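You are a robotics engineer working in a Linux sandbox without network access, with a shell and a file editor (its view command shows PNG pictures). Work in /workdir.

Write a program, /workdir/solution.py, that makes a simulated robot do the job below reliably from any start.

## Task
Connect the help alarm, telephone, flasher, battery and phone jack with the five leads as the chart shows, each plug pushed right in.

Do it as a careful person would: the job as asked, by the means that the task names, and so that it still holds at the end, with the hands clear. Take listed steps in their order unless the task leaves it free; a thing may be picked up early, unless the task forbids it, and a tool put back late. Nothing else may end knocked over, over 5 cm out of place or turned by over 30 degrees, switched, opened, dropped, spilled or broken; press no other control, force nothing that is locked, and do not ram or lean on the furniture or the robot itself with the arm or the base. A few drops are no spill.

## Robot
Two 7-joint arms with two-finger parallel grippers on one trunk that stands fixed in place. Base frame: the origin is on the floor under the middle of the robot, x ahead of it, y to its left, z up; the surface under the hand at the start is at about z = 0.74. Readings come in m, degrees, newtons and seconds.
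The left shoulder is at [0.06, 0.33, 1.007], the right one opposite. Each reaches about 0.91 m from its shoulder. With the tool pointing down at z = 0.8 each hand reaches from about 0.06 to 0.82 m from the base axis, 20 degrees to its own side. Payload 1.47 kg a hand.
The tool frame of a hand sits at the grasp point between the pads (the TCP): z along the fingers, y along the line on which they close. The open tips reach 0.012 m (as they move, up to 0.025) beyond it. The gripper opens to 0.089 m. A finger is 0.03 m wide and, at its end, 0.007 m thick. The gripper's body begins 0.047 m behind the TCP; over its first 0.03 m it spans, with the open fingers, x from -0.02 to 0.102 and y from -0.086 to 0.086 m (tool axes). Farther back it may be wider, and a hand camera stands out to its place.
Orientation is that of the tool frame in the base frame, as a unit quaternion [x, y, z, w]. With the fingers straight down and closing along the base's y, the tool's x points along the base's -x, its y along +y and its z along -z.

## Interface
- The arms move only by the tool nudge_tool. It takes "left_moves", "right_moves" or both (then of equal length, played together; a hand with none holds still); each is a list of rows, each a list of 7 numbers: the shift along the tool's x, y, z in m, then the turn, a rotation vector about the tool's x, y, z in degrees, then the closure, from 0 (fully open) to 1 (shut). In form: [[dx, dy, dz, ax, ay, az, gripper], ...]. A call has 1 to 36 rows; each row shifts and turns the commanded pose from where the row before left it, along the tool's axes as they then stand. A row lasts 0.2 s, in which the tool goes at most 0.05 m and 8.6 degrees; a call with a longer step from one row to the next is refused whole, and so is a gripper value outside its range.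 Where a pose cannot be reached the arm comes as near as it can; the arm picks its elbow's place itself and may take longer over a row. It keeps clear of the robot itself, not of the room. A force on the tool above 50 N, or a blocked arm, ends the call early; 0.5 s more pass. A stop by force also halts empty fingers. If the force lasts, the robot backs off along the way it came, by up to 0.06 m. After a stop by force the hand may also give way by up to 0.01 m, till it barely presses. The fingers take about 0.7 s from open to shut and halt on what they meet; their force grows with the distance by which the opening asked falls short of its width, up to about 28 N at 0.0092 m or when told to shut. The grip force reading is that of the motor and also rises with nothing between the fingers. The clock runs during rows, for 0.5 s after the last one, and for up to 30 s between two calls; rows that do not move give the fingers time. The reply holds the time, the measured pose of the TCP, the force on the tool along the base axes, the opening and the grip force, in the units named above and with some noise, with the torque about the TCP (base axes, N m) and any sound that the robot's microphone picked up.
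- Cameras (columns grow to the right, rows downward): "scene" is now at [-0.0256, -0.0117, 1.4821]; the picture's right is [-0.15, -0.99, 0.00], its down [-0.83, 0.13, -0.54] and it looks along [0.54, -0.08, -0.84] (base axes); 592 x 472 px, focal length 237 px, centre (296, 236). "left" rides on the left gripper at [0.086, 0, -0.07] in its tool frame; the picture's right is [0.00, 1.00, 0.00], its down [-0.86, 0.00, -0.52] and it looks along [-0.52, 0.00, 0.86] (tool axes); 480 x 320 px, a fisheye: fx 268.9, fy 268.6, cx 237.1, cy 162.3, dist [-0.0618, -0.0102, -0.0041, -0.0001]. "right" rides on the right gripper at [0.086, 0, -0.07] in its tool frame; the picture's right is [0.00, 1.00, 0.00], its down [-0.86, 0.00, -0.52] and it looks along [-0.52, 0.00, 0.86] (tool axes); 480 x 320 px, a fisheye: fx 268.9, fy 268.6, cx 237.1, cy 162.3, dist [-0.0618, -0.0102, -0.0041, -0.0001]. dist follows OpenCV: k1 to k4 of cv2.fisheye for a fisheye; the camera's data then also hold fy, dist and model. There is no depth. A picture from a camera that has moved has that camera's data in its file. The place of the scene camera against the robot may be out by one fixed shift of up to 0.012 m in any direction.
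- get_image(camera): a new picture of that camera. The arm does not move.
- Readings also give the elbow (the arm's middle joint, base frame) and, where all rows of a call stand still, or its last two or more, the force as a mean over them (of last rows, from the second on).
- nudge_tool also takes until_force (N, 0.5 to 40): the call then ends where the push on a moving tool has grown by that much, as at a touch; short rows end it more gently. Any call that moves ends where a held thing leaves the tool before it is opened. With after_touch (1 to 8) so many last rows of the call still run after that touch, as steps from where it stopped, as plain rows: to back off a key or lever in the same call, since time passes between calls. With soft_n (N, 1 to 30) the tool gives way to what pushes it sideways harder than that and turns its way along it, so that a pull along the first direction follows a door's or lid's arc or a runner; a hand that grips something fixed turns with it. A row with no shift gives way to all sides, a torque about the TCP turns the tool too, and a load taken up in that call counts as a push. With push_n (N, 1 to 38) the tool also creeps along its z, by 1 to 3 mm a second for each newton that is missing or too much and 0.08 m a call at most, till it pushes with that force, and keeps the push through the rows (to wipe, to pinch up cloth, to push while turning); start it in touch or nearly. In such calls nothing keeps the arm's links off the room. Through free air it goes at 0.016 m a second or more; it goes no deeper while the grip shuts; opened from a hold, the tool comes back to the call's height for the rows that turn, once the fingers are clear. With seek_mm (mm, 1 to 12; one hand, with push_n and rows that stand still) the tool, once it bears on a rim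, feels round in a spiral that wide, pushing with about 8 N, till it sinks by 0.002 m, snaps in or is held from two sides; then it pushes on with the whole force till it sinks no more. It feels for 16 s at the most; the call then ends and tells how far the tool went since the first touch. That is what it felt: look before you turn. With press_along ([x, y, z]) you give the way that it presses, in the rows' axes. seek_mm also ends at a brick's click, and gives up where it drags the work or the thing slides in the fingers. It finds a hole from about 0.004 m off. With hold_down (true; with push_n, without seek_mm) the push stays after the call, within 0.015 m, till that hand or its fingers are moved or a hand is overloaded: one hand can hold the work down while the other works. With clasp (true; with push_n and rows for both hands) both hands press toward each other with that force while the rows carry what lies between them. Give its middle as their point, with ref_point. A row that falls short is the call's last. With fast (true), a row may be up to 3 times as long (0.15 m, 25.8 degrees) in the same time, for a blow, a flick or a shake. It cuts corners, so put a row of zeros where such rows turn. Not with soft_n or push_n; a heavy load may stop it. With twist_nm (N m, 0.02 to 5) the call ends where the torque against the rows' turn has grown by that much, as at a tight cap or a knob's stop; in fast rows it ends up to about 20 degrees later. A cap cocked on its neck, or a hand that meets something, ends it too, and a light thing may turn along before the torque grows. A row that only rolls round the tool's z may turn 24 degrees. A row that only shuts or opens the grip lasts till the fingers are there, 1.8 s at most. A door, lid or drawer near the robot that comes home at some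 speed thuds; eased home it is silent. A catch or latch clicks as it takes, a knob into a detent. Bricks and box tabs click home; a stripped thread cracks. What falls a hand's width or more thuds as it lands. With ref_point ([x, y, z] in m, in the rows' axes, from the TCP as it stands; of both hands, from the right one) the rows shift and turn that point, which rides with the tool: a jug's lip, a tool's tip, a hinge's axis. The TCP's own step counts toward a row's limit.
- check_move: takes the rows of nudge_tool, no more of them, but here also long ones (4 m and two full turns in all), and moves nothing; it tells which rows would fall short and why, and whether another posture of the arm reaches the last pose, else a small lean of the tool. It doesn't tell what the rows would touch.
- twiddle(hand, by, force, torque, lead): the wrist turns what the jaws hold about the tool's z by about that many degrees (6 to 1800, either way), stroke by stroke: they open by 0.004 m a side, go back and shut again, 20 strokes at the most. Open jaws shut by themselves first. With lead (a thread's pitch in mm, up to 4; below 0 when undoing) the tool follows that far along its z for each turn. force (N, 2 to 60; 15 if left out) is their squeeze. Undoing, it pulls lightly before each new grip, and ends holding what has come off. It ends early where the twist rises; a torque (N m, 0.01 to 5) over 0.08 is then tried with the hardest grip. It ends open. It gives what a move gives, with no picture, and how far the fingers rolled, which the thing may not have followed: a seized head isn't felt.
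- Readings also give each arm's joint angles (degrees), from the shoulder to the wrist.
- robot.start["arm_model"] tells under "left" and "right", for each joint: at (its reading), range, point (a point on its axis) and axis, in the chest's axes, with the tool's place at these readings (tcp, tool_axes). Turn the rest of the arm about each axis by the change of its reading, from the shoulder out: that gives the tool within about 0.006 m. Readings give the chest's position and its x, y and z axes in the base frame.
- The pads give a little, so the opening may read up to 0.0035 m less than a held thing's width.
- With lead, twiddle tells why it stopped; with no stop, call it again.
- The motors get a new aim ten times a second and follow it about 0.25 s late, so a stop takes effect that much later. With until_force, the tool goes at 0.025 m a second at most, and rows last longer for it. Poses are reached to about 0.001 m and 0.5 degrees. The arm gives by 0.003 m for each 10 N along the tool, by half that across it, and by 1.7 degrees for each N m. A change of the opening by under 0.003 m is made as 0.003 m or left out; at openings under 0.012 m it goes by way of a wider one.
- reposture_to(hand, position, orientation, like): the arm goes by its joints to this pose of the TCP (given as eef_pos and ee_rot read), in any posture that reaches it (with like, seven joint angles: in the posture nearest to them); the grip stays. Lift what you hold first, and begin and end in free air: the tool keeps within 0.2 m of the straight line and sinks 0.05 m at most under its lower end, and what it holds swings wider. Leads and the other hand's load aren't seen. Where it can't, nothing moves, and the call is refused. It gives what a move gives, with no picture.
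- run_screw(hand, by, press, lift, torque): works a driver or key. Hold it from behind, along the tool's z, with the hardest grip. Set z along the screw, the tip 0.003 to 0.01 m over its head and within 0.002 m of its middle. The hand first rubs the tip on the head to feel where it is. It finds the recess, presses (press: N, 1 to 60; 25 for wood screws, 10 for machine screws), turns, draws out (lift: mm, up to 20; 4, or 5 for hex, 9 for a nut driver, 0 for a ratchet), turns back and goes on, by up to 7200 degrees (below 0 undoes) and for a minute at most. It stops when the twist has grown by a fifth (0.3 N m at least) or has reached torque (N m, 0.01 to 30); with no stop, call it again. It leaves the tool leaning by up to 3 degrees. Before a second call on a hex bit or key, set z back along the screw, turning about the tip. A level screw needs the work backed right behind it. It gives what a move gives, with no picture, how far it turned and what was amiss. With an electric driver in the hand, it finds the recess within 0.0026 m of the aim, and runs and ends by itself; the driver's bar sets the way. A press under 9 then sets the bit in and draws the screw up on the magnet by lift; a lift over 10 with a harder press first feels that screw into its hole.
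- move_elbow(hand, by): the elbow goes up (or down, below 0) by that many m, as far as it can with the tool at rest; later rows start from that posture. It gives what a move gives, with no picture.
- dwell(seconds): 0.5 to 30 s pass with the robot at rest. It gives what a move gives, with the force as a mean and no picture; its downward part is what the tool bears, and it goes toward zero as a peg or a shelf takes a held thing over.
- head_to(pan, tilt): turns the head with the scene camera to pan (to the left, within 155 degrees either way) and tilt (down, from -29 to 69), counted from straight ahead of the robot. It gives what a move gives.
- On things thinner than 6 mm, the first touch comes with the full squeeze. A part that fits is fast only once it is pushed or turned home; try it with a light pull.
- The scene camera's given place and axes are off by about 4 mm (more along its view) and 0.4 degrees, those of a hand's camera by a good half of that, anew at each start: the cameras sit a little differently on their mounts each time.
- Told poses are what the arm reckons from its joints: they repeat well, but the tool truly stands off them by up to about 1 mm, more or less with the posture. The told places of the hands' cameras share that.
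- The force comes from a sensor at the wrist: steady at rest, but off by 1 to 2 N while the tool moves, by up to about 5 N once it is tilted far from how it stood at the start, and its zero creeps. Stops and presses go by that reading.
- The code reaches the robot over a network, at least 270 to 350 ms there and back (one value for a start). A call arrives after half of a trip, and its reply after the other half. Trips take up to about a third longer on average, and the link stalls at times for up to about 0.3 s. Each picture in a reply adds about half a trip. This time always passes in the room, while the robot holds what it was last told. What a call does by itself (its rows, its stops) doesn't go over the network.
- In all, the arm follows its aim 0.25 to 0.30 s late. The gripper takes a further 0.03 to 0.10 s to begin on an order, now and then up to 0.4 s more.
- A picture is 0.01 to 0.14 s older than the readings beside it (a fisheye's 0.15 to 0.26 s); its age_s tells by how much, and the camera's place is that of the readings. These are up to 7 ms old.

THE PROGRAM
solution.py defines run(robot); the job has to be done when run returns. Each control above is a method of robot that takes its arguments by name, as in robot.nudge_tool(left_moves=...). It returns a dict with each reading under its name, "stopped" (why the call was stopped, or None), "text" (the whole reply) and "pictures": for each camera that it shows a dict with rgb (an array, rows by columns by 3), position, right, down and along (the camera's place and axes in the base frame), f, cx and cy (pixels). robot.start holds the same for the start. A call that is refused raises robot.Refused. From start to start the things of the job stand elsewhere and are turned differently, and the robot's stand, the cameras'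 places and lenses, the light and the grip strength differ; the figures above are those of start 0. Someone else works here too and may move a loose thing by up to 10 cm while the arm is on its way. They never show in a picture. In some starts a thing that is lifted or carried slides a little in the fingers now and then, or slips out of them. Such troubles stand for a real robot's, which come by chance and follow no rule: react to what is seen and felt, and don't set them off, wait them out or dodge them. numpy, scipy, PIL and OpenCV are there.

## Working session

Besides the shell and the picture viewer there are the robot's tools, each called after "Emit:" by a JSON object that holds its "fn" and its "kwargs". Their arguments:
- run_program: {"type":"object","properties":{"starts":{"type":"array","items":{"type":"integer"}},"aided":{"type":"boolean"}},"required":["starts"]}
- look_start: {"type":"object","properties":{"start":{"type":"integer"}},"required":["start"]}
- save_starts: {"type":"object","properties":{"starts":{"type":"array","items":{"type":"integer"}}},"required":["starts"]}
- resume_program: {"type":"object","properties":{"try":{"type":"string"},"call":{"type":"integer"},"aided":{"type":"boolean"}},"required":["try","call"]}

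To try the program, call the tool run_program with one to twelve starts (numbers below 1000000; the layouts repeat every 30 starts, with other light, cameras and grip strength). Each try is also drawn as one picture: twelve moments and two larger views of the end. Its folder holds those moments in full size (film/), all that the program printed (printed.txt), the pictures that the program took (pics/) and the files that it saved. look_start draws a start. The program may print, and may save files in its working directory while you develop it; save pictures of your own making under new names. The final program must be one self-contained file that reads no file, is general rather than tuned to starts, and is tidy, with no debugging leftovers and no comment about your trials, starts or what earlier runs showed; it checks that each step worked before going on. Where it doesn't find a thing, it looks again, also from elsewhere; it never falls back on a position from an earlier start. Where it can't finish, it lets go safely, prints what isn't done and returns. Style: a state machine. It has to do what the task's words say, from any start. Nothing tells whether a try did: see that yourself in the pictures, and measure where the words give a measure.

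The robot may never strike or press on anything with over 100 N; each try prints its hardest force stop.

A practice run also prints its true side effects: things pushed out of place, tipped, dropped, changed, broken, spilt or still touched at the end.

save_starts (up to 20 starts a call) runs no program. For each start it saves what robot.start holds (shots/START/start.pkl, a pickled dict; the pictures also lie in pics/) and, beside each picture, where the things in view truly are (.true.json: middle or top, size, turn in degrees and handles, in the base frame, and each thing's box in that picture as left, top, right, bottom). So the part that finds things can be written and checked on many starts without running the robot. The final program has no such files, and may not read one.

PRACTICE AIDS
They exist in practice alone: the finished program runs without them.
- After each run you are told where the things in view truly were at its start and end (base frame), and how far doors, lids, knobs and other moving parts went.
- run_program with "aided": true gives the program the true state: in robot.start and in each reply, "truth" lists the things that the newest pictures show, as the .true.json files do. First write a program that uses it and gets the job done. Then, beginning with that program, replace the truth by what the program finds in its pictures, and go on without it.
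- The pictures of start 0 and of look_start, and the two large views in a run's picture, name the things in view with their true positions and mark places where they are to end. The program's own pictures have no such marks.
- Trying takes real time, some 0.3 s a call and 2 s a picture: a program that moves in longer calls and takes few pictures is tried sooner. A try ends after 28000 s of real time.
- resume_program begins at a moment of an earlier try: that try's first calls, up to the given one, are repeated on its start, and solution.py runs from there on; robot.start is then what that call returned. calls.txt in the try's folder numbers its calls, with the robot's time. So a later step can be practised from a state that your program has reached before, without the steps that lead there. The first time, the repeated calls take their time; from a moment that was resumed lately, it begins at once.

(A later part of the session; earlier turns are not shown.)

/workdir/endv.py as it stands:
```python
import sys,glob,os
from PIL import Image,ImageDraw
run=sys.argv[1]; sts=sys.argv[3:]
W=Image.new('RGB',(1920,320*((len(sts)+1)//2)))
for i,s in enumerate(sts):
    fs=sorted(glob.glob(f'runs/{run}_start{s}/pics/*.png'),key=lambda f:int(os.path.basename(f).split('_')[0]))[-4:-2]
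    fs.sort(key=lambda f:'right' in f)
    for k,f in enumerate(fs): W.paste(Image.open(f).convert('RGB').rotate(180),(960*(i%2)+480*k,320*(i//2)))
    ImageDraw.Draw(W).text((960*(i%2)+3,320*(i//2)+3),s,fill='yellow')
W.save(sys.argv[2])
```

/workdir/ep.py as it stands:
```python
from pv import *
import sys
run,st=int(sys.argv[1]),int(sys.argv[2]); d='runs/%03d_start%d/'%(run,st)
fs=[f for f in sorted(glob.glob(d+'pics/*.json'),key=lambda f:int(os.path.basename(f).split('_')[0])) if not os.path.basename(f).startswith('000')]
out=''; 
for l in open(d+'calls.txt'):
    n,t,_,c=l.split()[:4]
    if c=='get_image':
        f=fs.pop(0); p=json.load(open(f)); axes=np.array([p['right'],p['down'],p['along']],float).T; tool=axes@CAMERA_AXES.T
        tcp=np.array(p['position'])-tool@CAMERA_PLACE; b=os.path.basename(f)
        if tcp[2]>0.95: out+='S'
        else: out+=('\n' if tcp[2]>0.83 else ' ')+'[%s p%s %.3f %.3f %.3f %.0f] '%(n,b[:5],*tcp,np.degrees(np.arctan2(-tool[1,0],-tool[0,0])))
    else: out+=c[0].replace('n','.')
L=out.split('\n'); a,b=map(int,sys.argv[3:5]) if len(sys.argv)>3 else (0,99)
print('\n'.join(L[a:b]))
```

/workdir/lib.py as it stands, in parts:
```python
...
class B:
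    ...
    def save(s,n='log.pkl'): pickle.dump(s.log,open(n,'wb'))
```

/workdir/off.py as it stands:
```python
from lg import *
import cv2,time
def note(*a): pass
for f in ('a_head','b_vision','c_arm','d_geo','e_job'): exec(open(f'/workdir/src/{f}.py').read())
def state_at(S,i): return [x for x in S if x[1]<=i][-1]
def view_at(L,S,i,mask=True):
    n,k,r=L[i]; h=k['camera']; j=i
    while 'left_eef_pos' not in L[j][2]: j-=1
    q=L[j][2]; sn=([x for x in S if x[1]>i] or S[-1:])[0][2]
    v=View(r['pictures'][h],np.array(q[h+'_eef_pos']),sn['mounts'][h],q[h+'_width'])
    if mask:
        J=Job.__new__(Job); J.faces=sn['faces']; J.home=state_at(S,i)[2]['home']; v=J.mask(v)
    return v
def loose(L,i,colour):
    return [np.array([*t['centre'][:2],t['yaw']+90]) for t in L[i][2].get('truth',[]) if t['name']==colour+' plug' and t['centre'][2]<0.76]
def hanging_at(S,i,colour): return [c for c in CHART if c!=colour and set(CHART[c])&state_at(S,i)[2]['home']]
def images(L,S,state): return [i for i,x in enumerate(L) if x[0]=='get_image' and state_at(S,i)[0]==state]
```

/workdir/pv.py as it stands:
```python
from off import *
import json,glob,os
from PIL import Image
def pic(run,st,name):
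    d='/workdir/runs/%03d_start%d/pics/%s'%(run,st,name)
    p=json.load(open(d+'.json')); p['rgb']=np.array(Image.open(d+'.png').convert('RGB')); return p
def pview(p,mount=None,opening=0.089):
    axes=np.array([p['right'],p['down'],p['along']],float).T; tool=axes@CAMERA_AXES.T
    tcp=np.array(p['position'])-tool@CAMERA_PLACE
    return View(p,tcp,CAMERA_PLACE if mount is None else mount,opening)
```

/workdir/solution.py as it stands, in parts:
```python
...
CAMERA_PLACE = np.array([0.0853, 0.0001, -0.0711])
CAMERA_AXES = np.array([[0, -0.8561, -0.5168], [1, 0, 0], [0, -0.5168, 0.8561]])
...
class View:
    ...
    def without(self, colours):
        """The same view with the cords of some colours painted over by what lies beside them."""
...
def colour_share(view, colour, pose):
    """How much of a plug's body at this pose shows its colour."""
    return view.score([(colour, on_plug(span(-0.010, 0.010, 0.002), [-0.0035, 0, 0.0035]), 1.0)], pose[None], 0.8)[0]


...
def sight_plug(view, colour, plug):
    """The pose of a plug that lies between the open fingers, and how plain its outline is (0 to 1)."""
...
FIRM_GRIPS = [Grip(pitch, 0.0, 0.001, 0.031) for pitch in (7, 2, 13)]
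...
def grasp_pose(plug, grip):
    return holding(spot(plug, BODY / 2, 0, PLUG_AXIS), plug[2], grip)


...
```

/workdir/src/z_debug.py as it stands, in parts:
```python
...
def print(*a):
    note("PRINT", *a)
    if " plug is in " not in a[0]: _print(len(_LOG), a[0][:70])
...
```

Emit:
{"fn": "run_program", "kwargs": {"starts": [405,407,408,409,411,412,413,414,415,429]}}

```text
start 405: the program ran to its end; ended at 951 s after 433 calls; force stops 0; side effects: none; picture: runs/046_start405/film.png
truly, at the start (base frame, m): grey lead middle [0.331, 0.093, 0.743]; grey plug middle [0.451, 0.135, 0.746], turned -94.0 degrees; grey plug middle [0.456, 0.037, 0.746], turned -99.0 degrees; blue lead middle [0.295, 0.198, 0.741]; blue plug middle [0.402, 0.287, 0.746], turned -70.0 degrees; blue plug middle [0.419, 0.192, 0.747], turned -66.0 degrees; yellow lead middle [0.339, -0.402, 0.743]; yellow plug middle [0.436, -0.312, 0.746], turned -69.0 degrees; yellow plug middle [0.472, -0.405, 0.746], turned -69.0 degrees; red lead middle [0.37, 0.023, 0.744]; red plug middle [0.485, 0.087, 0.746], turned -84.0 degrees; red plug middle [0.496, -0.013, 0.746], turned -84.0 degrees; black lead middle [0.377, -0.184, 0.743]; black plug middle [0.506, -0.16, 0.746], turned -102.0 degrees; black plug middle [0.485, -0.258, 0.746], turned -102.0 degrees; backup power pack middle [0.659, -0.23, 0.784], turned -90.0 degrees
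truly, at the end (base frame, m): grey lead middle [0.465, 0.178, 0.759]; grey plug middle [0.579, 0.322, 0.776], turned -92.0 degrees; grey plug middle [0.553, 0.048, 0.776], turned -94.0 degrees; blue lead middle [0.451, 0.122, 0.759]; blue plug middle [0.57, 0.174, 0.776], turned -89.0 degrees; blue plug middle [0.549, -0.003, 0.776], turned -96.0 degrees; yellow lead middle [0.456, -0.212, 0.76]; yellow plug middle [0.546, -0.056, 0.776], turned -93.0 degrees; yellow plug middle [0.554, -0.369, 0.776], turned -93.0 degrees; red lead middle [0.435, -0.161, 0.755]; red plug middle [0.54, -0.107, 0.776], turned -94.0 degrees; red plug middle [0.565, -0.201, 0.776], turned -90.0 degrees; black lead middle [0.441, -0.338, 0.756]; black plug middle [0.565, -0.258, 0.776], turned -90.0 degrees; black plug middle [0.55, -0.425, 0.776], turned -92.0 degrees; big button telephone middle [0.656, 0.175, 0.795], turned -89.0 degrees
the yellow plug is in BELL of the flasher
the black plug is in POWER of the flasher
the yellow plug is in BELL of the help alarm
the black plug is in 5 V of the battery
the red plug is in 12 V of the battery
the red plug is in POWER of the help alarm
the grey plug is in LINE of the help alarm
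the blue plug is in PHONE of the help alarm
the grey plug is in LINE of the phone jack
the blue plug is in LINE of the telephone

start 407: the program ran to its end; ended at 1107 s after 471 calls; force stops 0; side effects: none; picture: runs/046_start407/film.png
truly, at the start (base frame, m): grey lead middle [0.457, 0.235, 0.744]; grey plug middle [0.597, 0.28, 0.746], turned -89.0 degrees; grey plug middle [0.561, 0.173, 0.746], turned -92.0 degrees; blue lead middle [0.395, 0.234, 0.743]; blue plug middle [0.505, 0.304, 0.746], turned -80.0 degrees; blue plug middle [0.524, 0.209, 0.746], turned -84.0 degrees; yellow lead middle [0.431, -0.199, 0.738]; yellow plug middle [0.558, -0.158, 0.746], turned -91.0 degrees; yellow plug middle [0.55, -0.256, 0.746], turned -92.0 degrees; red lead middle [0.488, -0.006, 0.743]; red plug middle [0.583, 0.084, 0.746], turned -69.0 degrees; red plug middle [0.619, -0.009, 0.746], turned -69.0 degrees; black lead middle [0.493, -0.177, 0.744]; black plug middle [0.58, -0.087, 0.746], turned -74.0 degrees; black plug middle [0.628, -0.176, 0.746], turned -64.0 degrees; help alarm unit middle [0.725, 0.101, 0.785], turned -78.0 degrees
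truly, at the end (base frame, m): grey lead middle [0.515, 0.281, 0.756]; grey plug middle [0.6, 0.436, 0.776], turned -77.0 degrees; grey plug middle [0.634, 0.161, 0.776], turned -79.0 degrees; blue lead middle [0.521, 0.186, 0.757]; blue plug middle [0.626, 0.299, 0.776], turned -80.0 degrees; blue plug middle [0.644, 0.11, 0.776], turned -78.0 degrees; yellow lead middle [0.61, -0.115, 0.759]; yellow plug middle [0.656, 0.059, 0.776], turned -77.0 degrees; yellow plug middle [0.748, -0.24, 0.776], turned -78.0 degrees; red lead middle [0.573, -0.067, 0.756]; red plug middle [0.665, 0.008, 0.776], turned -78.0 degrees; red plug middle [0.71, -0.078, 0.776], turned -76.0 degrees; black lead middle [0.627, -0.24, 0.756]; black plug middle [0.724, -0.133, 0.776], turned -76.0 degrees; black plug middle [0.757, -0.295, 0.776], turned -78.0 degrees; big button telephone middle [0.712, 0.314, 0.795], turned -80.0 degrees
the yellow plug is in BELL of the flasher
the black plug is in POWER of the flasher
the black plug is in 5 V of the battery
the yellow plug is in BELL of the help alarm
the red plug is in 12 V of the battery
the red plug is in POWER of the help alarm
the blue plug is in PHONE of the help alarm
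the grey plug is in LINE of the phone jack
the grey plug is in LINE of the help alarm
the blue plug is in LINE of the telephone

start 408: the program ran to its end; ended at 942 s after 405 calls; force stops 0; side effects: none; picture: runs/046_start408/film.png
truly, at the start (base frame, m): grey lead middle [0.363, 0.215, 0.744]; grey plug middle [0.495, 0.229, 0.746], turned -106.0 degrees; grey plug middle [0.467, 0.133, 0.746], turned -106.0 degrees; blue lead middle [0.42, 0.416, 0.743]; blue plug middle [0.552, 0.414, 0.746], turned -113.0 degrees; blue plug middle [0.513, 0.322, 0.746], turned -113.0 degrees; yellow lead middle [0.291, -0.211, 0.742]; yellow plug middle [0.424, -0.21, 0.746], turned -111.0 degrees; yellow plug middle [0.388, -0.302, 0.746], turned -111.0 degrees; red lead middle [0.42, 0.153, 0.743]; red plug middle [0.546, 0.118, 0.746], turned -128.0 degrees; red plug middle [0.484, 0.04, 0.746], turned -128.0 degrees; black lead middle [0.315, -0.029, 0.742]; black plug middle [0.416, 0.055, 0.746], turned -73.0 degrees; black plug middle [0.445, -0.041, 0.746], turned -73.0 degrees; backup power pack middle [0.671, -0.134, 0.784], turned -98.0 degrees
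truly, at the end (base frame, m): grey lead middle [0.5, 0.305, 0.759]; grey plug middle [0.619, 0.43, 0.776], turned -97.0 degrees; grey plug middle [0.588, 0.158, 0.776], turned -97.0 degrees; blue lead middle [0.479, 0.225, 0.756]; blue plug middle [0.604, 0.302, 0.776], turned -100.0 degrees; blue plug middle [0.581, 0.106, 0.776], turned -98.0 degrees; yellow lead middle [0.47, -0.095, 0.761]; yellow plug middle [0.574, 0.055, 0.776], turned -97.0 degrees; yellow plug middle [0.553, -0.259, 0.776], turned -96.0 degrees; red lead middle [0.455, -0.044, 0.755]; red plug middle [0.565, 0.004, 0.776], turned -98.0 degrees; red plug middle [0.582, -0.094, 0.776], turned -97.0 degrees; black lead middle [0.445, -0.214, 0.756]; black plug middle [0.575, -0.149, 0.776], turned -97.0 degrees; black plug middle [0.546, -0.315, 0.776], turned -96.0 degrees; big button telephone middle [0.689, 0.286, 0.795], turned -101.0 degrees
the grey plug is in LINE of the help alarm
the yellow plug is in BELL of the flasher
the black plug is in POWER of the flasher
the black plug is in 5 V of the battery
the red plug is in 12 V of the battery
the red plug is in POWER of the help alarm
the yellow plug is in BELL of the help alarm
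the blue plug is in PHONE of the help alarm
the blue plug is in LINE of the telephone
the grey plug is in LINE of the phone jack

start 409: the program ran to its end; ended at 1126 s after 473 calls; force stops 0; side effects: none; picture: runs/046_start409/film.png
truly, at the start (base frame, m): grey lead middle [0.534, 0.237, 0.743]; grey plug middle [0.665, 0.223, 0.746], turned -119.0 degrees; grey plug middle [0.617, 0.135, 0.746], turned -119.0 degrees; blue lead middle [0.557, 0.382, 0.743]; blue plug middle [0.682, 0.425, 0.746], turned -94.0 degrees; blue plug middle [0.676, 0.325, 0.746], turned -94.0 degrees; yellow lead middle [0.372, -0.097, 0.741]; yellow plug middle [0.501, -0.123, 0.746], turned -123.0 degrees; yellow plug middle [0.448, -0.206, 0.746], turned -123.0 degrees; red lead middle [0.499, 0.087, 0.743]; red plug middle [0.629, 0.078, 0.746], turned -116.0 degrees; red plug middle [0.585, -0.011, 0.746], turned -116.0 degrees; black lead middle [0.461, -0.109, 0.743]; black plug middle [0.591, -0.124, 0.746], turned -119.0 degrees; black plug middle [0.542, -0.211, 0.746], turned -119.0 degrees; backup power pack middle [0.712, -0.18, 0.784], turned -101.0 degrees
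truly, at the end (base frame, m): grey lead middle [0.621, 0.268, 0.756]; grey plug middle [0.76, 0.378, 0.776], turned -102.0 degrees; grey plug middle [0.681, 0.11, 0.776], turned -101.0 degrees; blue lead middle [0.588, 0.177, 0.757]; blue plug middle [0.728, 0.237, 0.776], turned -102.0 degrees; blue plug middle [0.672, 0.058, 0.776], turned -100.0 degrees; yellow lead middle [0.542, -0.127, 0.756]; yellow plug middle [0.663, 0.007, 0.776], turned -99.0 degrees; yellow plug middle [0.609, -0.297, 0.776], turned -103.0 degrees; red lead middle [0.522, -0.068, 0.757]; red plug middle [0.652, -0.044, 0.776], turned -100.0 degrees; red plug middle [0.626, -0.134, 0.776], turned -101.0 degrees; black lead middle [0.49, -0.249, 0.756]; black plug middle [0.615, -0.189, 0.776], turned -101.0 degrees; black plug middle [0.594, -0.351, 0.776], turned -103.0 degrees; backup power pack middle [0.712, -0.18, 0.784], turned -101.0 degrees
the yellow plug is in BELL of the flasher
the black plug is in POWER of the flasher
the black plug is in 5 V of the battery
the red plug is in 12 V of the battery
the yellow plug is in BELL of the help alarm
the red plug is in POWER of the help alarm
the grey plug is in LINE of the help alarm
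the blue plug is in PHONE of the help alarm
the blue plug is in LINE of the telephone
the grey plug is in LINE of the phone jack

start 411: the program ran to its end; ended at 1045 s after 471 calls; force stops 0; side effects: none; picture: runs/046_start411/film.png
truly, at the start (base frame, m): grey lead middle [0.533, 0.181, 0.743]; grey plug middle [0.66, 0.22, 0.746], turned -95.0 degrees; grey plug middle [0.651, 0.12, 0.746], turned -95.0 degrees; blue lead middle [0.543, 0.37, 0.743]; blue plug middle [0.675, 0.366, 0.746], turned -114.0 degrees; blue plug middle [0.634, 0.275, 0.746], turned -114.0 degrees; yellow lead middle [0.375, -0.207, 0.743]; yellow plug middle [0.495, -0.264, 0.746], turned -137.0 degrees; yellow plug middle [0.421, -0.332, 0.746], turned -137.0 degrees; red lead middle [0.478, -0.012, 0.743]; red plug middle [0.576, 0.074, 0.746], turned -71.0 degrees; red plug middle [0.609, -0.02, 0.746], turned -71.0 degrees; black lead middle [0.482, -0.172, 0.743]; black plug middle [0.598, -0.174, 0.746], turned -100.0 degrees; black plug middle [0.58, -0.272, 0.746], turned -100.0 degrees; backup power pack middle [0.724, -0.205, 0.784], turned -98.0 degrees
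truly, at the end (base frame, m): grey lead middle [0.624, 0.243, 0.756]; grey plug middle [0.753, 0.36, 0.776], turned -103.0 degrees; grey plug middle [0.694, 0.083, 0.776], turned -103.0 degrees; blue lead middle [0.595, 0.152, 0.757]; blue plug middle [0.733, 0.213, 0.776], turned -102.0 degrees; blue plug middle [0.683, 0.032, 0.776], turned -103.0 degrees; yellow lead middle [0.549, -0.169, 0.766]; yellow plug middle [0.672, -0.019, 0.776], turned -102.0 degrees; yellow plug middle [0.605, -0.317, 0.776], turned -103.0 degrees; red lead middle [0.531, -0.093, 0.756]; red plug middle [0.659, -0.069, 0.776], turned -102.0 degrees; red plug middle [0.636, -0.164, 0.776], turned -98.0 degrees; black lead middle [0.507, -0.244, 0.756]; black plug middle [0.628, -0.22, 0.776], turned -98.0 degrees; black plug middle [0.591, -0.371, 0.776], turned -102.0 degrees; backup power pack middle [0.724, -0.205, 0.784], turned -98.0 degrees
the black plug is in 5 V of the battery
the red plug is in 12 V of the battery
the red plug is in POWER of the help alarm
the grey plug is in LINE of the help alarm
the blue plug is in PHONE of the help alarm
the yellow plug is in BELL of the help alarm
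the yellow plug is in BELL of the flasher
CARRY: the right hand did not get where it was sent (stopped in row 5 (right hand): the force on the tool changed by as much as was asked; the commanded pose now lies on the row's line, as far along as the tool got)
the black plug is in POWER of the flasher
the blue plug is in LINE of the telephone
the grey plug is in LINE of the phone jack

start 412: the program ran to its end; ended at 1054 s after 474 calls; force stops 0; side effects: none; picture: runs/046_start412/film.png
truly, at the start (base frame, m): grey lead middle [0.334, 0.244, 0.743]; grey plug middle [0.466, 0.235, 0.746], turned -116.0 degrees; grey plug middle [0.422, 0.145, 0.746], turned -116.0 degrees; blue lead middle [0.41, 0.419, 0.743]; blue plug middle [0.539, 0.448, 0.746], turned -99.0 degrees; blue plug middle [0.523, 0.35, 0.746], turned -99.0 degrees; yellow lead middle [0.343, -0.275, 0.743]; yellow plug middle [0.464, -0.22, 0.746], turned -88.0 degrees; yellow plug middle [0.468, -0.32, 0.746], turned -88.0 degrees; red lead middle [0.338, 0.014, 0.743]; red plug middle [0.444, 0.091, 0.746], turned -76.0 degrees; red plug middle [0.468, -0.006, 0.746], turned -76.0 degrees; black lead middle [0.37, -0.117, 0.743]; black plug middle [0.482, -0.05, 0.746], turned -82.0 degrees; black plug middle [0.497, -0.149, 0.746], turned -82.0 degrees; backup power pack middle [0.632, -0.157, 0.784], turned -93.0 degrees
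truly, at the end (base frame, m): grey lead middle [0.474, 0.262, 0.756]; grey plug middle [0.57, 0.407, 0.776], turned -92.0 degrees; grey plug middle [0.576, 0.121, 0.776], turned -88.0 degrees; blue lead middle [0.456, 0.163, 0.757]; blue plug middle [0.563, 0.262, 0.776], turned -93.0 degrees; blue plug middle [0.579, 0.069, 0.776], turned -88.0 degrees; yellow lead middle [0.461, -0.127, 0.762]; yellow plug middle [0.584, 0.017, 0.776], turned -85.0 degrees; yellow plug middle [0.534, -0.284, 0.776], turned -93.0 degrees; red lead middle [0.445, -0.072, 0.755]; red plug middle [0.586, -0.035, 0.776], turned -86.0 degrees; red plug middle [0.54, -0.124, 0.776], turned -93.0 degrees; black lead middle [0.417, -0.25, 0.756]; black plug middle [0.537, -0.18, 0.776], turned -93.0 degrees; black plug middle [0.529, -0.34, 0.776], turned -93.0 degrees; big button telephone middle [0.65, 0.258, 0.795], turned -93.0 degrees
the yellow plug is in BELL of the flasher
the black plug is in POWER of the flasher
the black plug is in 5 V of the battery
the red plug is in 12 V of the battery
the red plug is in POWER of the help alarm
the grey plug is in LINE of the help alarm
the yellow plug is in BELL of the help alarm
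the grey plug is in LINE of the phone jack
the blue plug is in PHONE of the help alarm
HOVER: reposture_to was refused: it found no way there; nothing moved
the blue plug is in LINE of the telephone

start 413: the program ran to its end; ended at 1002 s after 449 calls; force stops 0; side effects: none; picture: runs/046_start413/film.png
truly, at the start (base frame, m): grey lead middle [0.317, 0.114, 0.744]; grey plug middle [0.438, 0.17, 0.746], turned -87.0 degrees; grey plug middle [0.442, 0.07, 0.746], turned -88.0 degrees; blue lead middle [0.319, 0.289, 0.743]; blue plug middle [0.445, 0.33, 0.746], turned -94.0 degrees; blue plug middle [0.438, 0.23, 0.746], turned -94.0 degrees; yellow lead middle [0.344, -0.444, 0.743]; yellow plug middle [0.418, -0.334, 0.746], turned -56.0 degrees; yellow plug middle [0.474, -0.416, 0.746], turned -56.0 degrees; red lead middle [0.346, 0.036, 0.743]; red plug middle [0.456, 0.106, 0.746], turned -80.0 degrees; red plug middle [0.474, 0.008, 0.746], turned -80.0 degrees; black lead middle [0.268, -0.143, 0.743]; black plug middle [0.397, -0.125, 0.746], turned -104.0 degrees; black plug middle [0.372, -0.222, 0.746], turned -104.0 degrees; backup power pack middle [0.586, -0.233, 0.784], turned -87.0 degrees
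truly, at the end (base frame, m): grey lead middle [0.461, 0.153, 0.768]; grey plug middle [0.539, 0.329, 0.776], turned -94.0 degrees; grey plug middle [0.52, 0.048, 0.776], turned -93.0 degrees; blue lead middle [0.41, 0.095, 0.757]; blue plug middle [0.538, 0.171, 0.776], turned -91.0 degrees; blue plug middle [0.516, -0.004, 0.776], turned -95.0 degrees; yellow lead middle [0.407, -0.203, 0.757]; yellow plug middle [0.513, -0.056, 0.776], turned -93.0 degrees; yellow plug middle [0.493, -0.361, 0.776], turned -94.0 degrees; red lead middle [0.433, -0.082, 0.759]; red plug middle [0.508, -0.107, 0.776], turned -96.0 degrees; red plug middle [0.491, -0.209, 0.776], turned -90.0 degrees; black lead middle [0.373, -0.335, 0.756]; black plug middle [0.494, -0.266, 0.776], turned -87.0 degrees; black plug middle [0.487, -0.417, 0.776], turned -94.0 degrees; backup power pack middle [0.586, -0.233, 0.784], turned -87.0 degrees
the grey plug is in LINE of the help alarm
the black plug is in 5 V of the battery
the red plug is in 12 V of the battery
the red plug is in POWER of the help alarm
the blue plug is in PHONE of the help alarm
the blue plug is in LINE of the telephone
the grey plug is in LINE of the phone jack
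the yellow plug is in BELL of the flasher
LAND: something lies beside the black plug
the black plug is in POWER of the flasher
the yellow plug is in BELL of the help alarm

start 414: the program ran to its end; ended at 2124 s after 1008 calls; force stops 0; side effects: none; picture: runs/046_start414/film.png
truly, at the start (base frame, m): grey lead middle [0.358, 0.031, 0.743]; grey plug middle [0.485, 0.071, 0.746], turned -95.0 degrees; grey plug middle [0.475, -0.029, 0.746], turned -91.0 degrees; blue lead middle [0.355, 0.232, 0.743]; blue plug middle [0.485, 0.209, 0.746], turned -122.0 degrees; blue plug middle [0.432, 0.125, 0.746], turned -122.0 degrees; yellow lead middle [0.331, -0.301, 0.742]; yellow plug middle [0.463, -0.315, 0.746], turned -118.0 degrees; yellow plug middle [0.416, -0.403, 0.746], turned -118.0 degrees; red lead middle [0.368, -0.074, 0.743]; red plug middle [0.466, 0.012, 0.746], turned -69.0 degrees; red plug middle [0.498, -0.081, 0.746], turned -72.0 degrees; black lead middle [0.345, -0.133, 0.745]; black plug middle [0.47, -0.143, 0.747], turned -117.0 degrees; black plug middle [0.436, -0.232, 0.746], turned -120.0 degrees; big button telephone middle [0.689, 0.185, 0.795], turned -91.0 degrees
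truly, at the end (base frame, m): grey lead middle [0.441, 0.188, 0.751]; grey plug middle [0.577, 0.339, 0.776], turned -87.0 degrees; grey plug middle [0.415, -0.007, 0.746], turned -168.0 degrees; blue lead middle [0.482, 0.137, 0.76]; blue plug middle [0.602, 0.186, 0.776], turned -92.0 degrees; blue plug middle [0.567, 0.0, 0.776], turned -94.0 degrees; yellow lead middle [0.479, -0.206, 0.761]; yellow plug middle [0.565, -0.053, 0.776], turned -93.0 degrees; yellow plug middle [0.589, -0.352, 0.776], turned -90.0 degrees; red lead middle [0.458, -0.161, 0.755]; red plug middle [0.56, -0.104, 0.776], turned -93.0 degrees; red plug middle [0.591, -0.198, 0.776], turned -93.0 degrees; black lead middle [0.471, -0.323, 0.756]; black plug middle [0.588, -0.253, 0.776], turned -93.0 degrees; black plug middle [0.587, -0.408, 0.776], turned -89.0 degrees; backup power pack middle [0.682, -0.231, 0.784], turned -93.0 degrees
the blue plug is in LINE of the telephone
the yellow plug is in BELL of the flasher
the black plug is in POWER of the flasher
the black plug is in 5 V of the battery
the red plug is in 12 V of the battery
the red plug is in POWER of the help alarm
the blue plug is in PHONE of the help alarm
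the yellow plug is in BELL of the help alarm
the grey plug is in LINE of the phone jack
PICK: the grey plug is not between the fingers
PICK: the grey plug is not between the fingers
CARRY: the left hand did not get where it was sent (stopped in row 3 (left hand): the force on the tool changed by as much as was asked; the commanded pose now lies on the row's line, as far along as the tool got)
HOVER: the grey plug is not where it was seen
PICK: the grey plug is not between the fingers
HOVER: the grey plug is not where it was seen
HOVER: the grey plug is not where it was seen
HOVER: the grey plug is not where it was seen
HOVER: the grey plug is not where it was seen
HOVER: the grey plug is not where it was seen
HOVER: the grey plug is not where it was seen
HOVER: the grey plug is not where it was seen
HOVER: the grey plug is not where it was seen
HOVER: the grey plug is not where it was seen
HOVER: the grey plug is not where it was seen
PICK: the grey plug is not between the fingers
HOVER: the grey plug is not where it was seen
HOVER: the grey plug is not where it was seen
HOVER: the grey plug is not where it was seen
not done: the grey lead is not in LINE of the help alarm

start 415: the program ran to its end; ended at 1008 s after 437 calls; force stops 0; side effects: none; picture: runs/046_start415/film.png
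truly, at the start (base frame, m): grey lead middle [0.368, 0.122, 0.745]; grey plug middle [0.485, 0.179, 0.746], turned -88.0 degrees; grey plug middle [0.496, 0.076, 0.746], turned -91.0 degrees; blue lead middle [0.314, 0.23, 0.737]; blue plug middle [0.439, 0.265, 0.746], turned -96.0 degrees; blue plug middle [0.431, 0.167, 0.746], turned -94.0 degrees; yellow lead middle [0.335, -0.427, 0.743]; yellow plug middle [0.442, -0.348, 0.746], turned -76.0 degrees; yellow plug middle [0.467, -0.444, 0.746], turned -76.0 degrees; red lead middle [0.413, 0.094, 0.743]; red plug middle [0.549, 0.103, 0.746], turned -108.0 degrees; red plug middle [0.506, 0.011, 0.746], turned -101.0 degrees; black lead middle [0.374, -0.186, 0.743]; black plug middle [0.505, -0.184, 0.746], turned -112.0 degrees; black plug middle [0.468, -0.277, 0.746], turned -112.0 degrees; backup power pack middle [0.635, -0.245, 0.784], turned -97.0 degrees
truly, at the end (base frame, m): grey lead middle [0.55, 0.151, 0.768]; grey plug middle [0.65, 0.316, 0.776], turned -101.0 degrees; grey plug middle [0.592, 0.04, 0.776], turned -101.0 degrees; blue lead middle [0.488, 0.112, 0.756]; blue plug middle [0.619, 0.174, 0.776], turned -106.0 degrees; blue plug middle [0.582, -0.01, 0.776], turned -102.0 degrees; yellow lead middle [0.476, -0.204, 0.762]; yellow plug middle [0.509, -0.36, 0.776], turned -103.0 degrees; yellow plug middle [0.571, -0.062, 0.776], turned -101.0 degrees; red lead middle [0.492, -0.075, 0.763]; red plug middle [0.559, -0.111, 0.776], turned -104.0 degrees; red plug middle [0.546, -0.206, 0.776], turned -98.0 degrees; black lead middle [0.411, -0.294, 0.755]; black plug middle [0.539, -0.261, 0.776], turned -97.0 degrees; black plug middle [0.496, -0.415, 0.776], turned -103.0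 degrees; big button telephone middle [0.702, 0.148, 0.795], turned -108.0 degrees
the black plug is in POWER of the flasher
the black plug is in 5 V of the battery
the yellow plug is in BELL of the help alarm
the yellow plug is in BELL of the flasher
the grey plug is in LINE of the help alarm
the red plug is in 12 V of the battery
the red plug is in POWER of the help alarm
the blue plug is in PHONE of the help alarm
the grey plug is in LINE of the phone jack
the blue plug is in LINE of the telephone

start 429: the program ran to its end; ended at 1608 s after 656 calls; force stops 0; side effects: none; picture: runs/046_start429/film.png
truly, at the start (base frame, m): grey lead middle [0.418, 0.135, 0.742]; grey plug middle [0.531, 0.133, 0.747], turned -120.0 degrees; grey plug middle [0.531, 0.049, 0.747], turned -115.0 degrees; blue lead middle [0.472, 0.369, 0.742]; blue plug middle [0.604, 0.377, 0.746], turned -109.0 degrees; blue plug middle [0.572, 0.282, 0.746], turned -109.0 degrees; yellow lead middle [0.379, -0.204, 0.742]; yellow plug middle [0.487, -0.134, 0.746], turned -82.0 degrees; yellow plug middle [0.511, -0.221, 0.746], turned -75.0 degrees; red lead middle [0.491, 0.129, 0.743]; red plug middle [0.608, 0.195, 0.746], turned -84.0 degrees; red plug middle [0.614, 0.09, 0.746], turned -84.0 degrees; black lead middle [0.488, -0.06, 0.743]; black plug middle [0.604, -0.001, 0.746], turned -85.0 degrees; black plug middle [0.612, -0.1, 0.746], turned -86.0 degrees
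truly, at the end (base frame, m): grey lead middle [0.626, 0.255, 0.765]; grey plug middle [0.74, 0.39, 0.776], turned -98.0 degrees; grey plug middle [0.714, 0.109, 0.776], turned -98.0 degrees; blue lead middle [0.574, 0.154, 0.755]; blue plug middle [0.669, 0.249, 0.776], turned -92.0 degrees; blue plug middle [0.707, 0.057, 0.776], turned -98.0 degrees; yellow lead middle [0.566, -0.123, 0.755]; yellow plug middle [0.701, 0.005, 0.776], turned -97.0 degrees; yellow plug middle [0.618, -0.29, 0.776], turned -101.0 degrees; red lead middle [0.58, -0.025, 0.756]; red plug middle [0.692, -0.045, 0.776], turned -98.0 degrees; red plug middle [0.657, -0.136, 0.776], turned -108.0 degrees; black lead middle [0.51, -0.239, 0.756]; black plug middle [0.64, -0.189, 0.776], turned -107.0 degrees; black plug middle [0.606, -0.345, 0.776], turned -100.0 degrees; big button telephone middle [0.756, 0.244, 0.795], turned -94.0 degrees
the yellow plug is in BELL of the flasher
the black plug is in POWER of the flasher
the black plug is in 5 V of the battery
the yellow plug is in BELL of the help alarm
the grey plug is in LINE of the phone jack
the red plug is in 12 V of the battery
the red plug is in POWER of the help alarm
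the blue plug is in PHONE of the help alarm
the blue plug is in LINE of the telephone
CARRY: the left hand did not get where it was sent (stopped in row 3 (left hand): the force on the tool changed by as much as was asked; the commanded pose now lies on the row's line, as far along as the tool got)
LAND: something lies beside the grey plug
CARRY: the left hand did not get where it was sent (stopped in row 3 (left hand): the force on the tool changed by as much as was asked; the commanded pose now lies on the row's line, as far along as the tool got)
CARRY: the left hand did not get where it was sent (stopped in row 2 (left hand): the held thing left the tool; the commanded pose is now the measured one)
PICK: the fingers do not hold the grey plug alone (0.0000 m)
PICK: the fingers do not hold the grey plug alone (0.0000 m)
CARRY: the left hand did not get where it was sent (stopped in row 4 (left hand): the force on the tool changed by as much as was asked; the commanded pose now lies on the row's line, as far along as the tool got)
the grey plug is in LINE of the help alarm
```

```bash
cd /workdir && export OMP_NUM_THREADS=1 && cmp solution.py runs/046_start414/solution.py && echo same; python3 endv.py 046 a.png 405 407 408 409 411 412 && python3 endv.py 046 b.png 413 414 415 429 && python3 - <<'E'
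from PIL import Image
a,b=Image.open('a.png'),Image.open('b.png'); im=Image.new('RGB',(1920,1600)); im.paste(a,(0,0)); im.paste(b,(0,960)); im.save('tmp.png')
E
python3 ep.py 46 414 | cut -c1-140 | tail -n +10 | head -16; echo ---; python3 ep.py 46 429 | cut -c1-170 | tail -14
```

```text
same
[317 p363_r 0.500 -0.289 0.842 -8] .. [320 p367_r 0.502 -0.290 0.767 -3] ... [324 p371_r 0.520 -0.051 0.795 -3] r..... [331 p378_r 0.520 -0.
[359 p408_l 0.472 0.073 0.843 -13] .. [362 p411_l 0.476 0.073 0.768 -12] ... [366 p415_l 0.535 0.340 0.798 1] ..............r.SS.SSrr..
[392 p442_r 0.412 0.009 0.842 -69] ... [396 p447_r 0.410 0.007 0.767 -71] ..rr.SS.SSrr..
[411 p462_r 0.411 0.008 0.842 -71] ... [415 p466_r 0.411 0.005 0.767 -73] . [417 p469_r 0.410 0.008 0.767 -73] ..rr.SS.SSr..
[431 p483_l 0.478 0.245 0.842 33] .r..
[436 p488_l 0.462 0.237 0.844 34] ...........r.SS.SSr..
[458 p511_l 0.469 0.226 0.842 18] .r.SS.SSrr.SS.SSrr.SS.SSrr..
[487 p541_r 0.414 0.001 0.841 -78] ... [491 p545_r 0.414 -0.002 0.765 -78] ..rr.SS.SSrr.SS.SSrr.SS.SSrr.SS.SSrr..
[530 p586_r 0.277 0.171 0.841 -100] .rr.SS.SSrr.SS.SSrr.SS.SSrr..
[560 p616_l 0.464 0.225 0.844 19] .r.SS.SSrr.SS.SSrr.SS.SSrr.SS.SSrr..
[597 p654_l 0.274 0.223 0.844 89] .r.SS.SSrr.SS.SSrr.SS.SSrr.SS.SSrr..
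[634 p692_r 0.517 0.047 0.843 -59] .rr.SS.SSrr.SS.SSrr.SS.SSrr.SS.SSrr..
[672 p731_r 0.277 0.159 0.842 -100] .rr.SS.SSrr.SS.SSrr.SS.SSr..
[701 p761_l 0.511 0.225 0.842 -32] r.r.SS.SSrr.SS.SSrr.SS.SSrr.SS.SSrr..
[739 p800_r 0.277 0.203 0.842 -101] .rr.SS.SSrr.SS.SSrr.SS.SSrr..
[769 p831_r 0.510 0.070 0.841 -46] .rr.SS.SSrr.SS.SSrr.SS.SSrr.SS.SSrr..
---
[312 p358_l 0.579 0.053 0.843 -93] ... [316 p362_l 0.577 0.046 0.769 -100] . [318 p364_l 0.582 0.055 0.769 -100] . [320 p366_l 0.589 0.060 0.771 -100] .......rr.SS.SSrr..
[340 p387_l 0.575 0.281 0.843 -17] .. [343 p391_l 0.576 0.280 0.768 -19] ... [347 p395_l 0.663 0.062 0.798 -8] r...... [355 p403_l 0.662 0.062 0.798 -8] ...............rr
[382 p432_l 0.601 0.370 0.843 47] .. [385 p435_l 0.601 0.371 0.768 47] ... [389 p439_l 0.655 0.252 0.797 -5] r...... [397 p447_l 0.654 0.252 0.797 -5] ..............rr.SS
[423 p474_l 0.640 0.251 0.841 24] .................SS.SSr..
[449 p502_l 0.629 0.263 0.841 29] ....r.SS.SSr..
[464 p517_l 0.619 0.247 0.841 19] ...............r.SS.SSr..
[490 p544_l 0.611 0.247 0.840 21] .............SS.SSr..
[512 p567_l 0.615 0.254 0.841 29] .......SS.SSr..
[528 p584_l 0.615 0.253 0.841 21] .......SS.SSr..
[544 p600_l 0.613 0.250 0.840 17] .................SS.SSr..
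[570 p627_l 0.611 0.241 0.841 -11] ..........r.SS.SSr..
[591 p649_l 0.603 0.233 0.843 -15] .r..
[596 p654_l 0.584 0.238 0.844 -16] .........r.SS.SSr..
[616 p675_l 0.626 0.320 0.842 -6] ... [620 p679_l 0.623 0.318 0.769 -6] ... [624 p684_l 0.667 0.112 0.798 -7] . [626 p686_l 0.673 0.113 0.798 -7] r...... [634 p694_l 0.67
```

View /workdir/tmp.png

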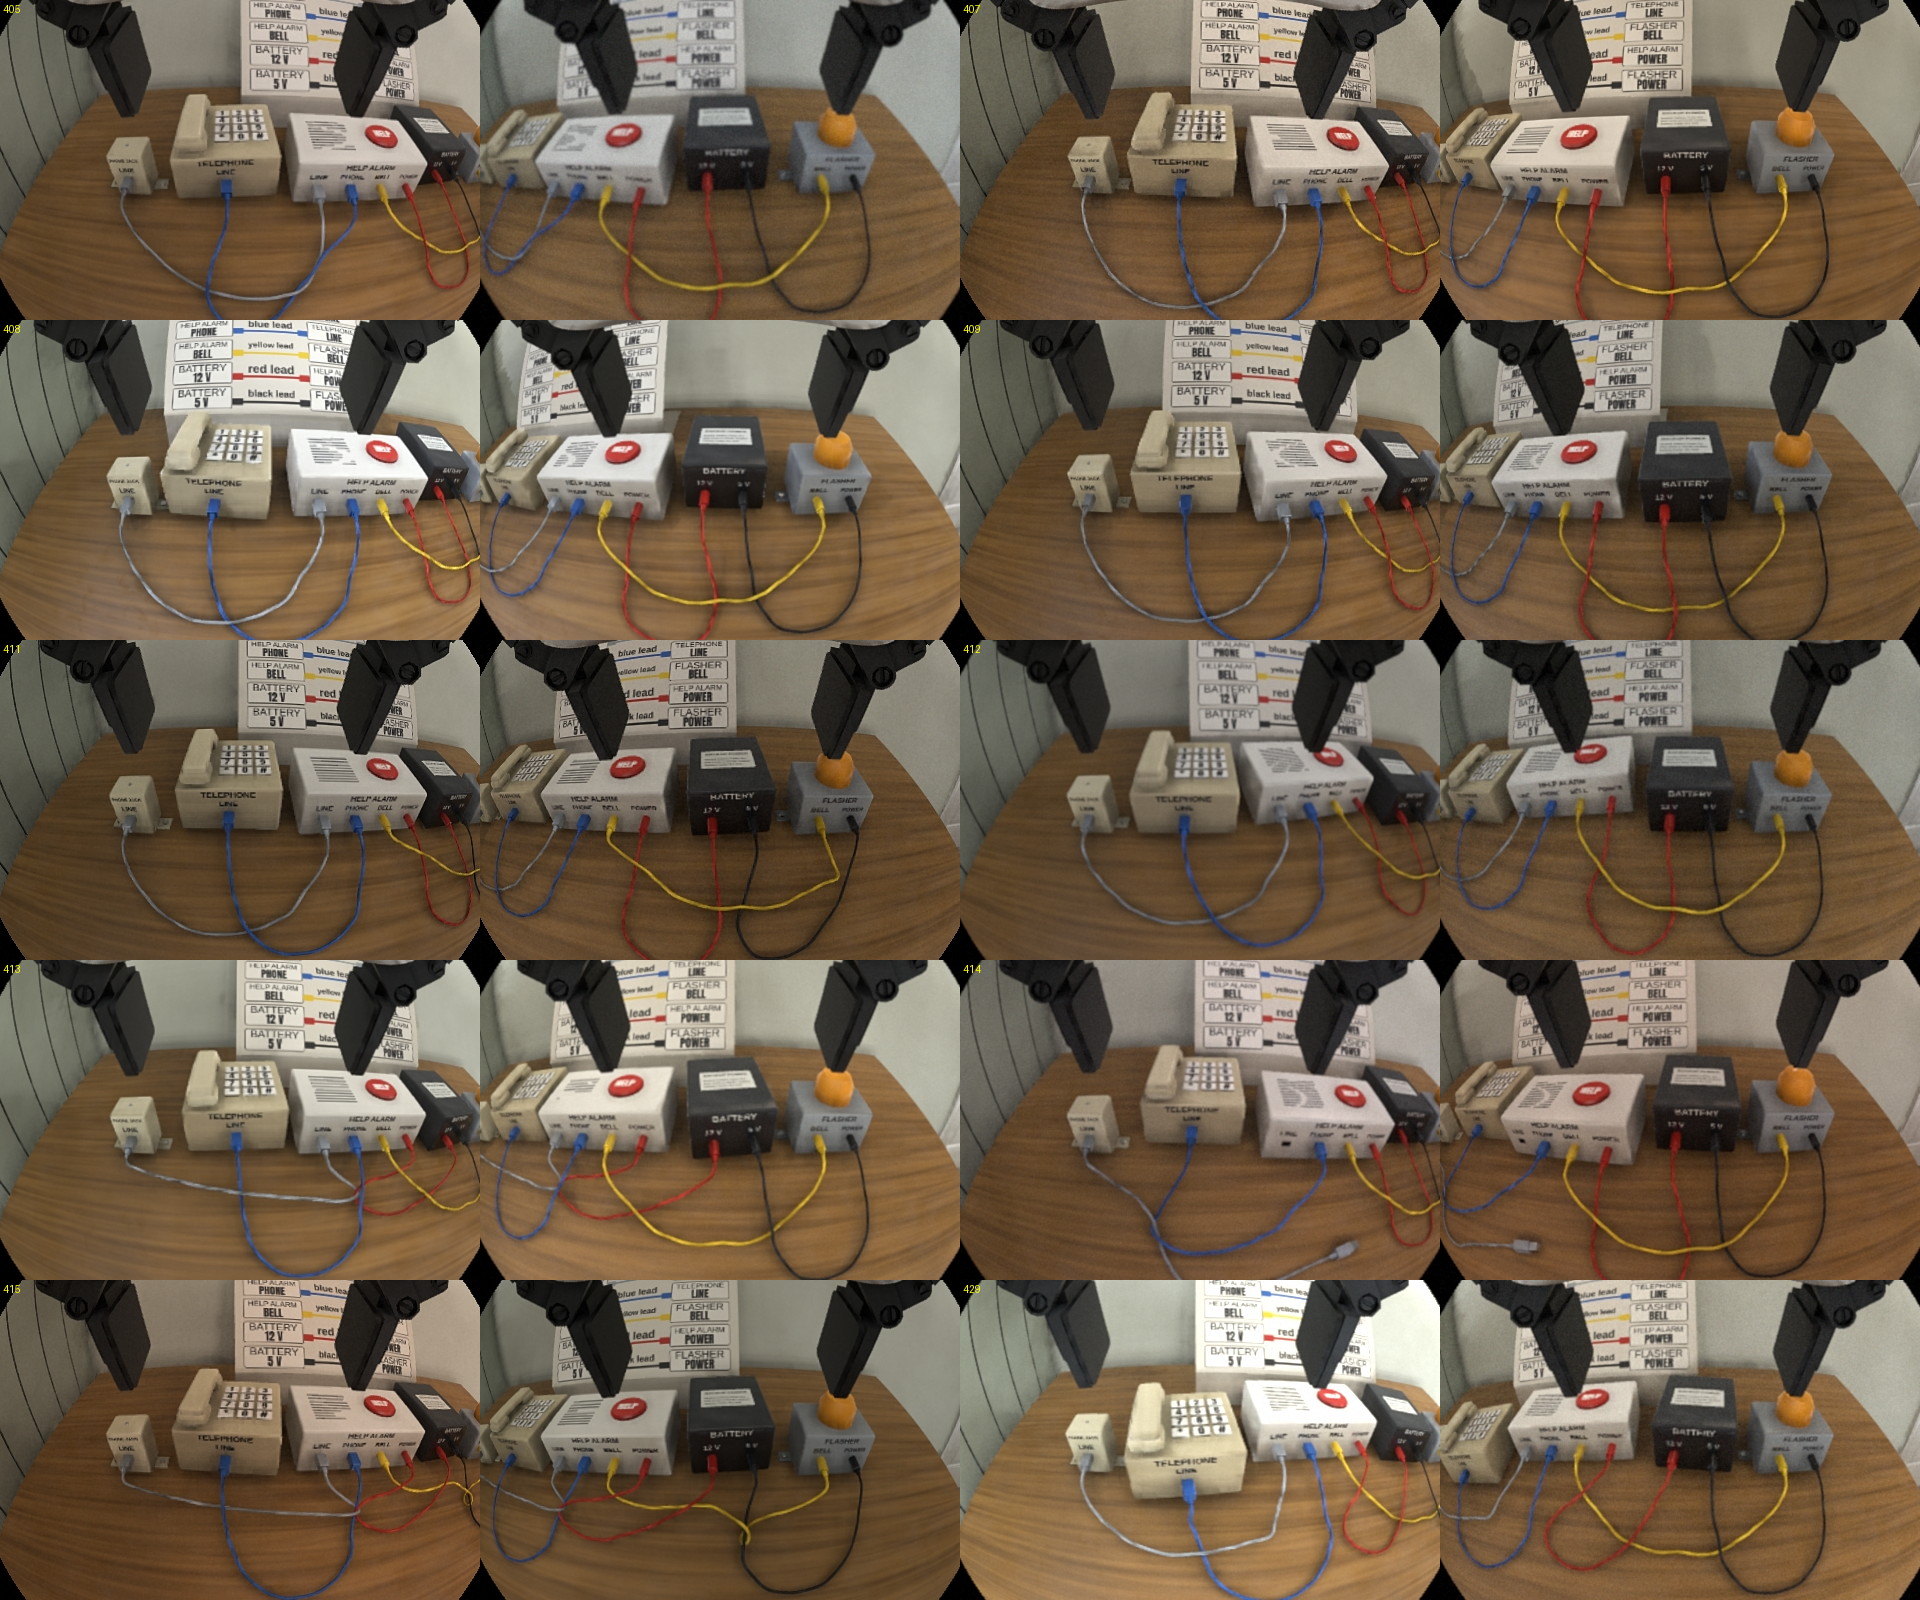

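```bash
cd /workdir && export OMP_NUM_THREADS=1 && grep -n "def colour_share" -A8 src/*.py; cat > t23.py <<'E'
from pv import *
im=Image.new('RGB',(1440,960))
for i,n in enumerate(['442_right','447_right','469_right','545_right']):
    p=pic(46,414,n); im.paste(Image.fromarray(p['rgb']).rotate(180).resize((720,480),Image.LANCZOS),((i%2)*720,(i//2)*480))
    if i:
        v=pview(p,opening=0.031); axes=np.array([p['right'],p['down'],p['along']],float).T; tool=axes@CAMERA_AXES.T
        tcp=np.array(p['position'])-tool@CAMERA_PLACE; yaw=np.degrees(np.arctan2(-tool[1,0],-tool[0,0]))
        hold=np.array([*tcp[:2],yaw]); hold[:2]+=tcp[:2]-grasp_pose(hold,FIRM_GRIPS[0]).position[:2]
        for w in (v,v.without(['blue','yellow','red','black'])):
            plug,s=sight_plug(w,'grey',hold); print(n,plug,round(s,2),'share',round(colour_share(w,'grey',plug),2),round(colour_share(v,'black',plug),2))
im.save('tmp.png')
E
timeout 60 python3 t23.py; grep -n -i -E "open\(|pickle|note\(|debug|truth" solution.py
```

```text
src/b_vision.py:344:def colour_share(view, colour, pose):
src/b_vision.py-345-    """How much of a plug's body at this pose shows its colour."""
src/b_vision.py-346-    return view.score([(colour, on_plug(span(-0.010, 0.010, 0.002), [-0.0035, 0, 0.0035]), 1.0)], pose[None], 0.8)[0]
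src/b_vision.py-347-
src/b_vision.py-348-
src/b_vision.py-349-def on_table(view, pose):
src/b_vision.py-350-    """From 0 to 1: how surely there is wood on both sides of a pose."""
src/b_vision.py-351-    beside = [on_plug(span(-0.04, 0.01, 0.01), side * span(0.018, 0.04, 0.007)) for side in (-1, 1)]
src/b_vision.py-352-    wood, seen = view.read("wood", np.array([place(pose, points) for points in beside]))
447_right [  0.4138  -0.0043 -72.8499] 0.83 share 0.32 0.18
447_right [  0.4142  -0.0041 -74.3499] 0.85 share 0.5 0.15
469_right [  0.4134  -0.0043 -69.9889] 0.84 share 0.32 0.2
469_right [  0.4143  -0.0043 -72.9889] 0.77 share 0.5 0.17
545_right [  0.4153  -0.0102 -78.0124] 0.86 share 0.37 0.12
545_right [  0.4158  -0.0126 -78.0124] 0.78 share 0.44 0.13
```

View /workdir/tmp.png

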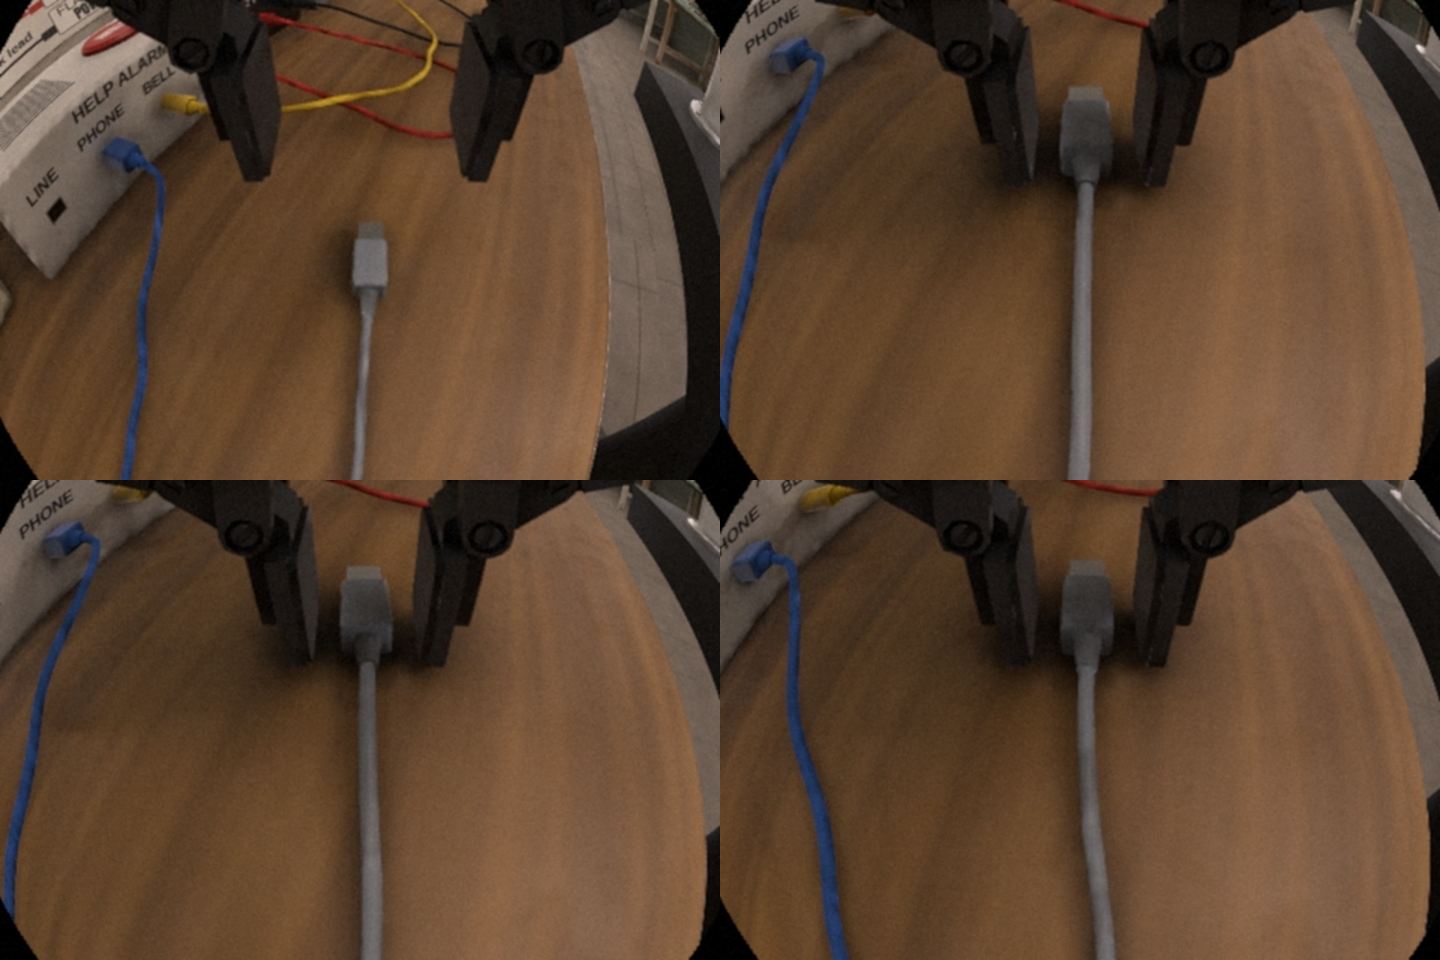

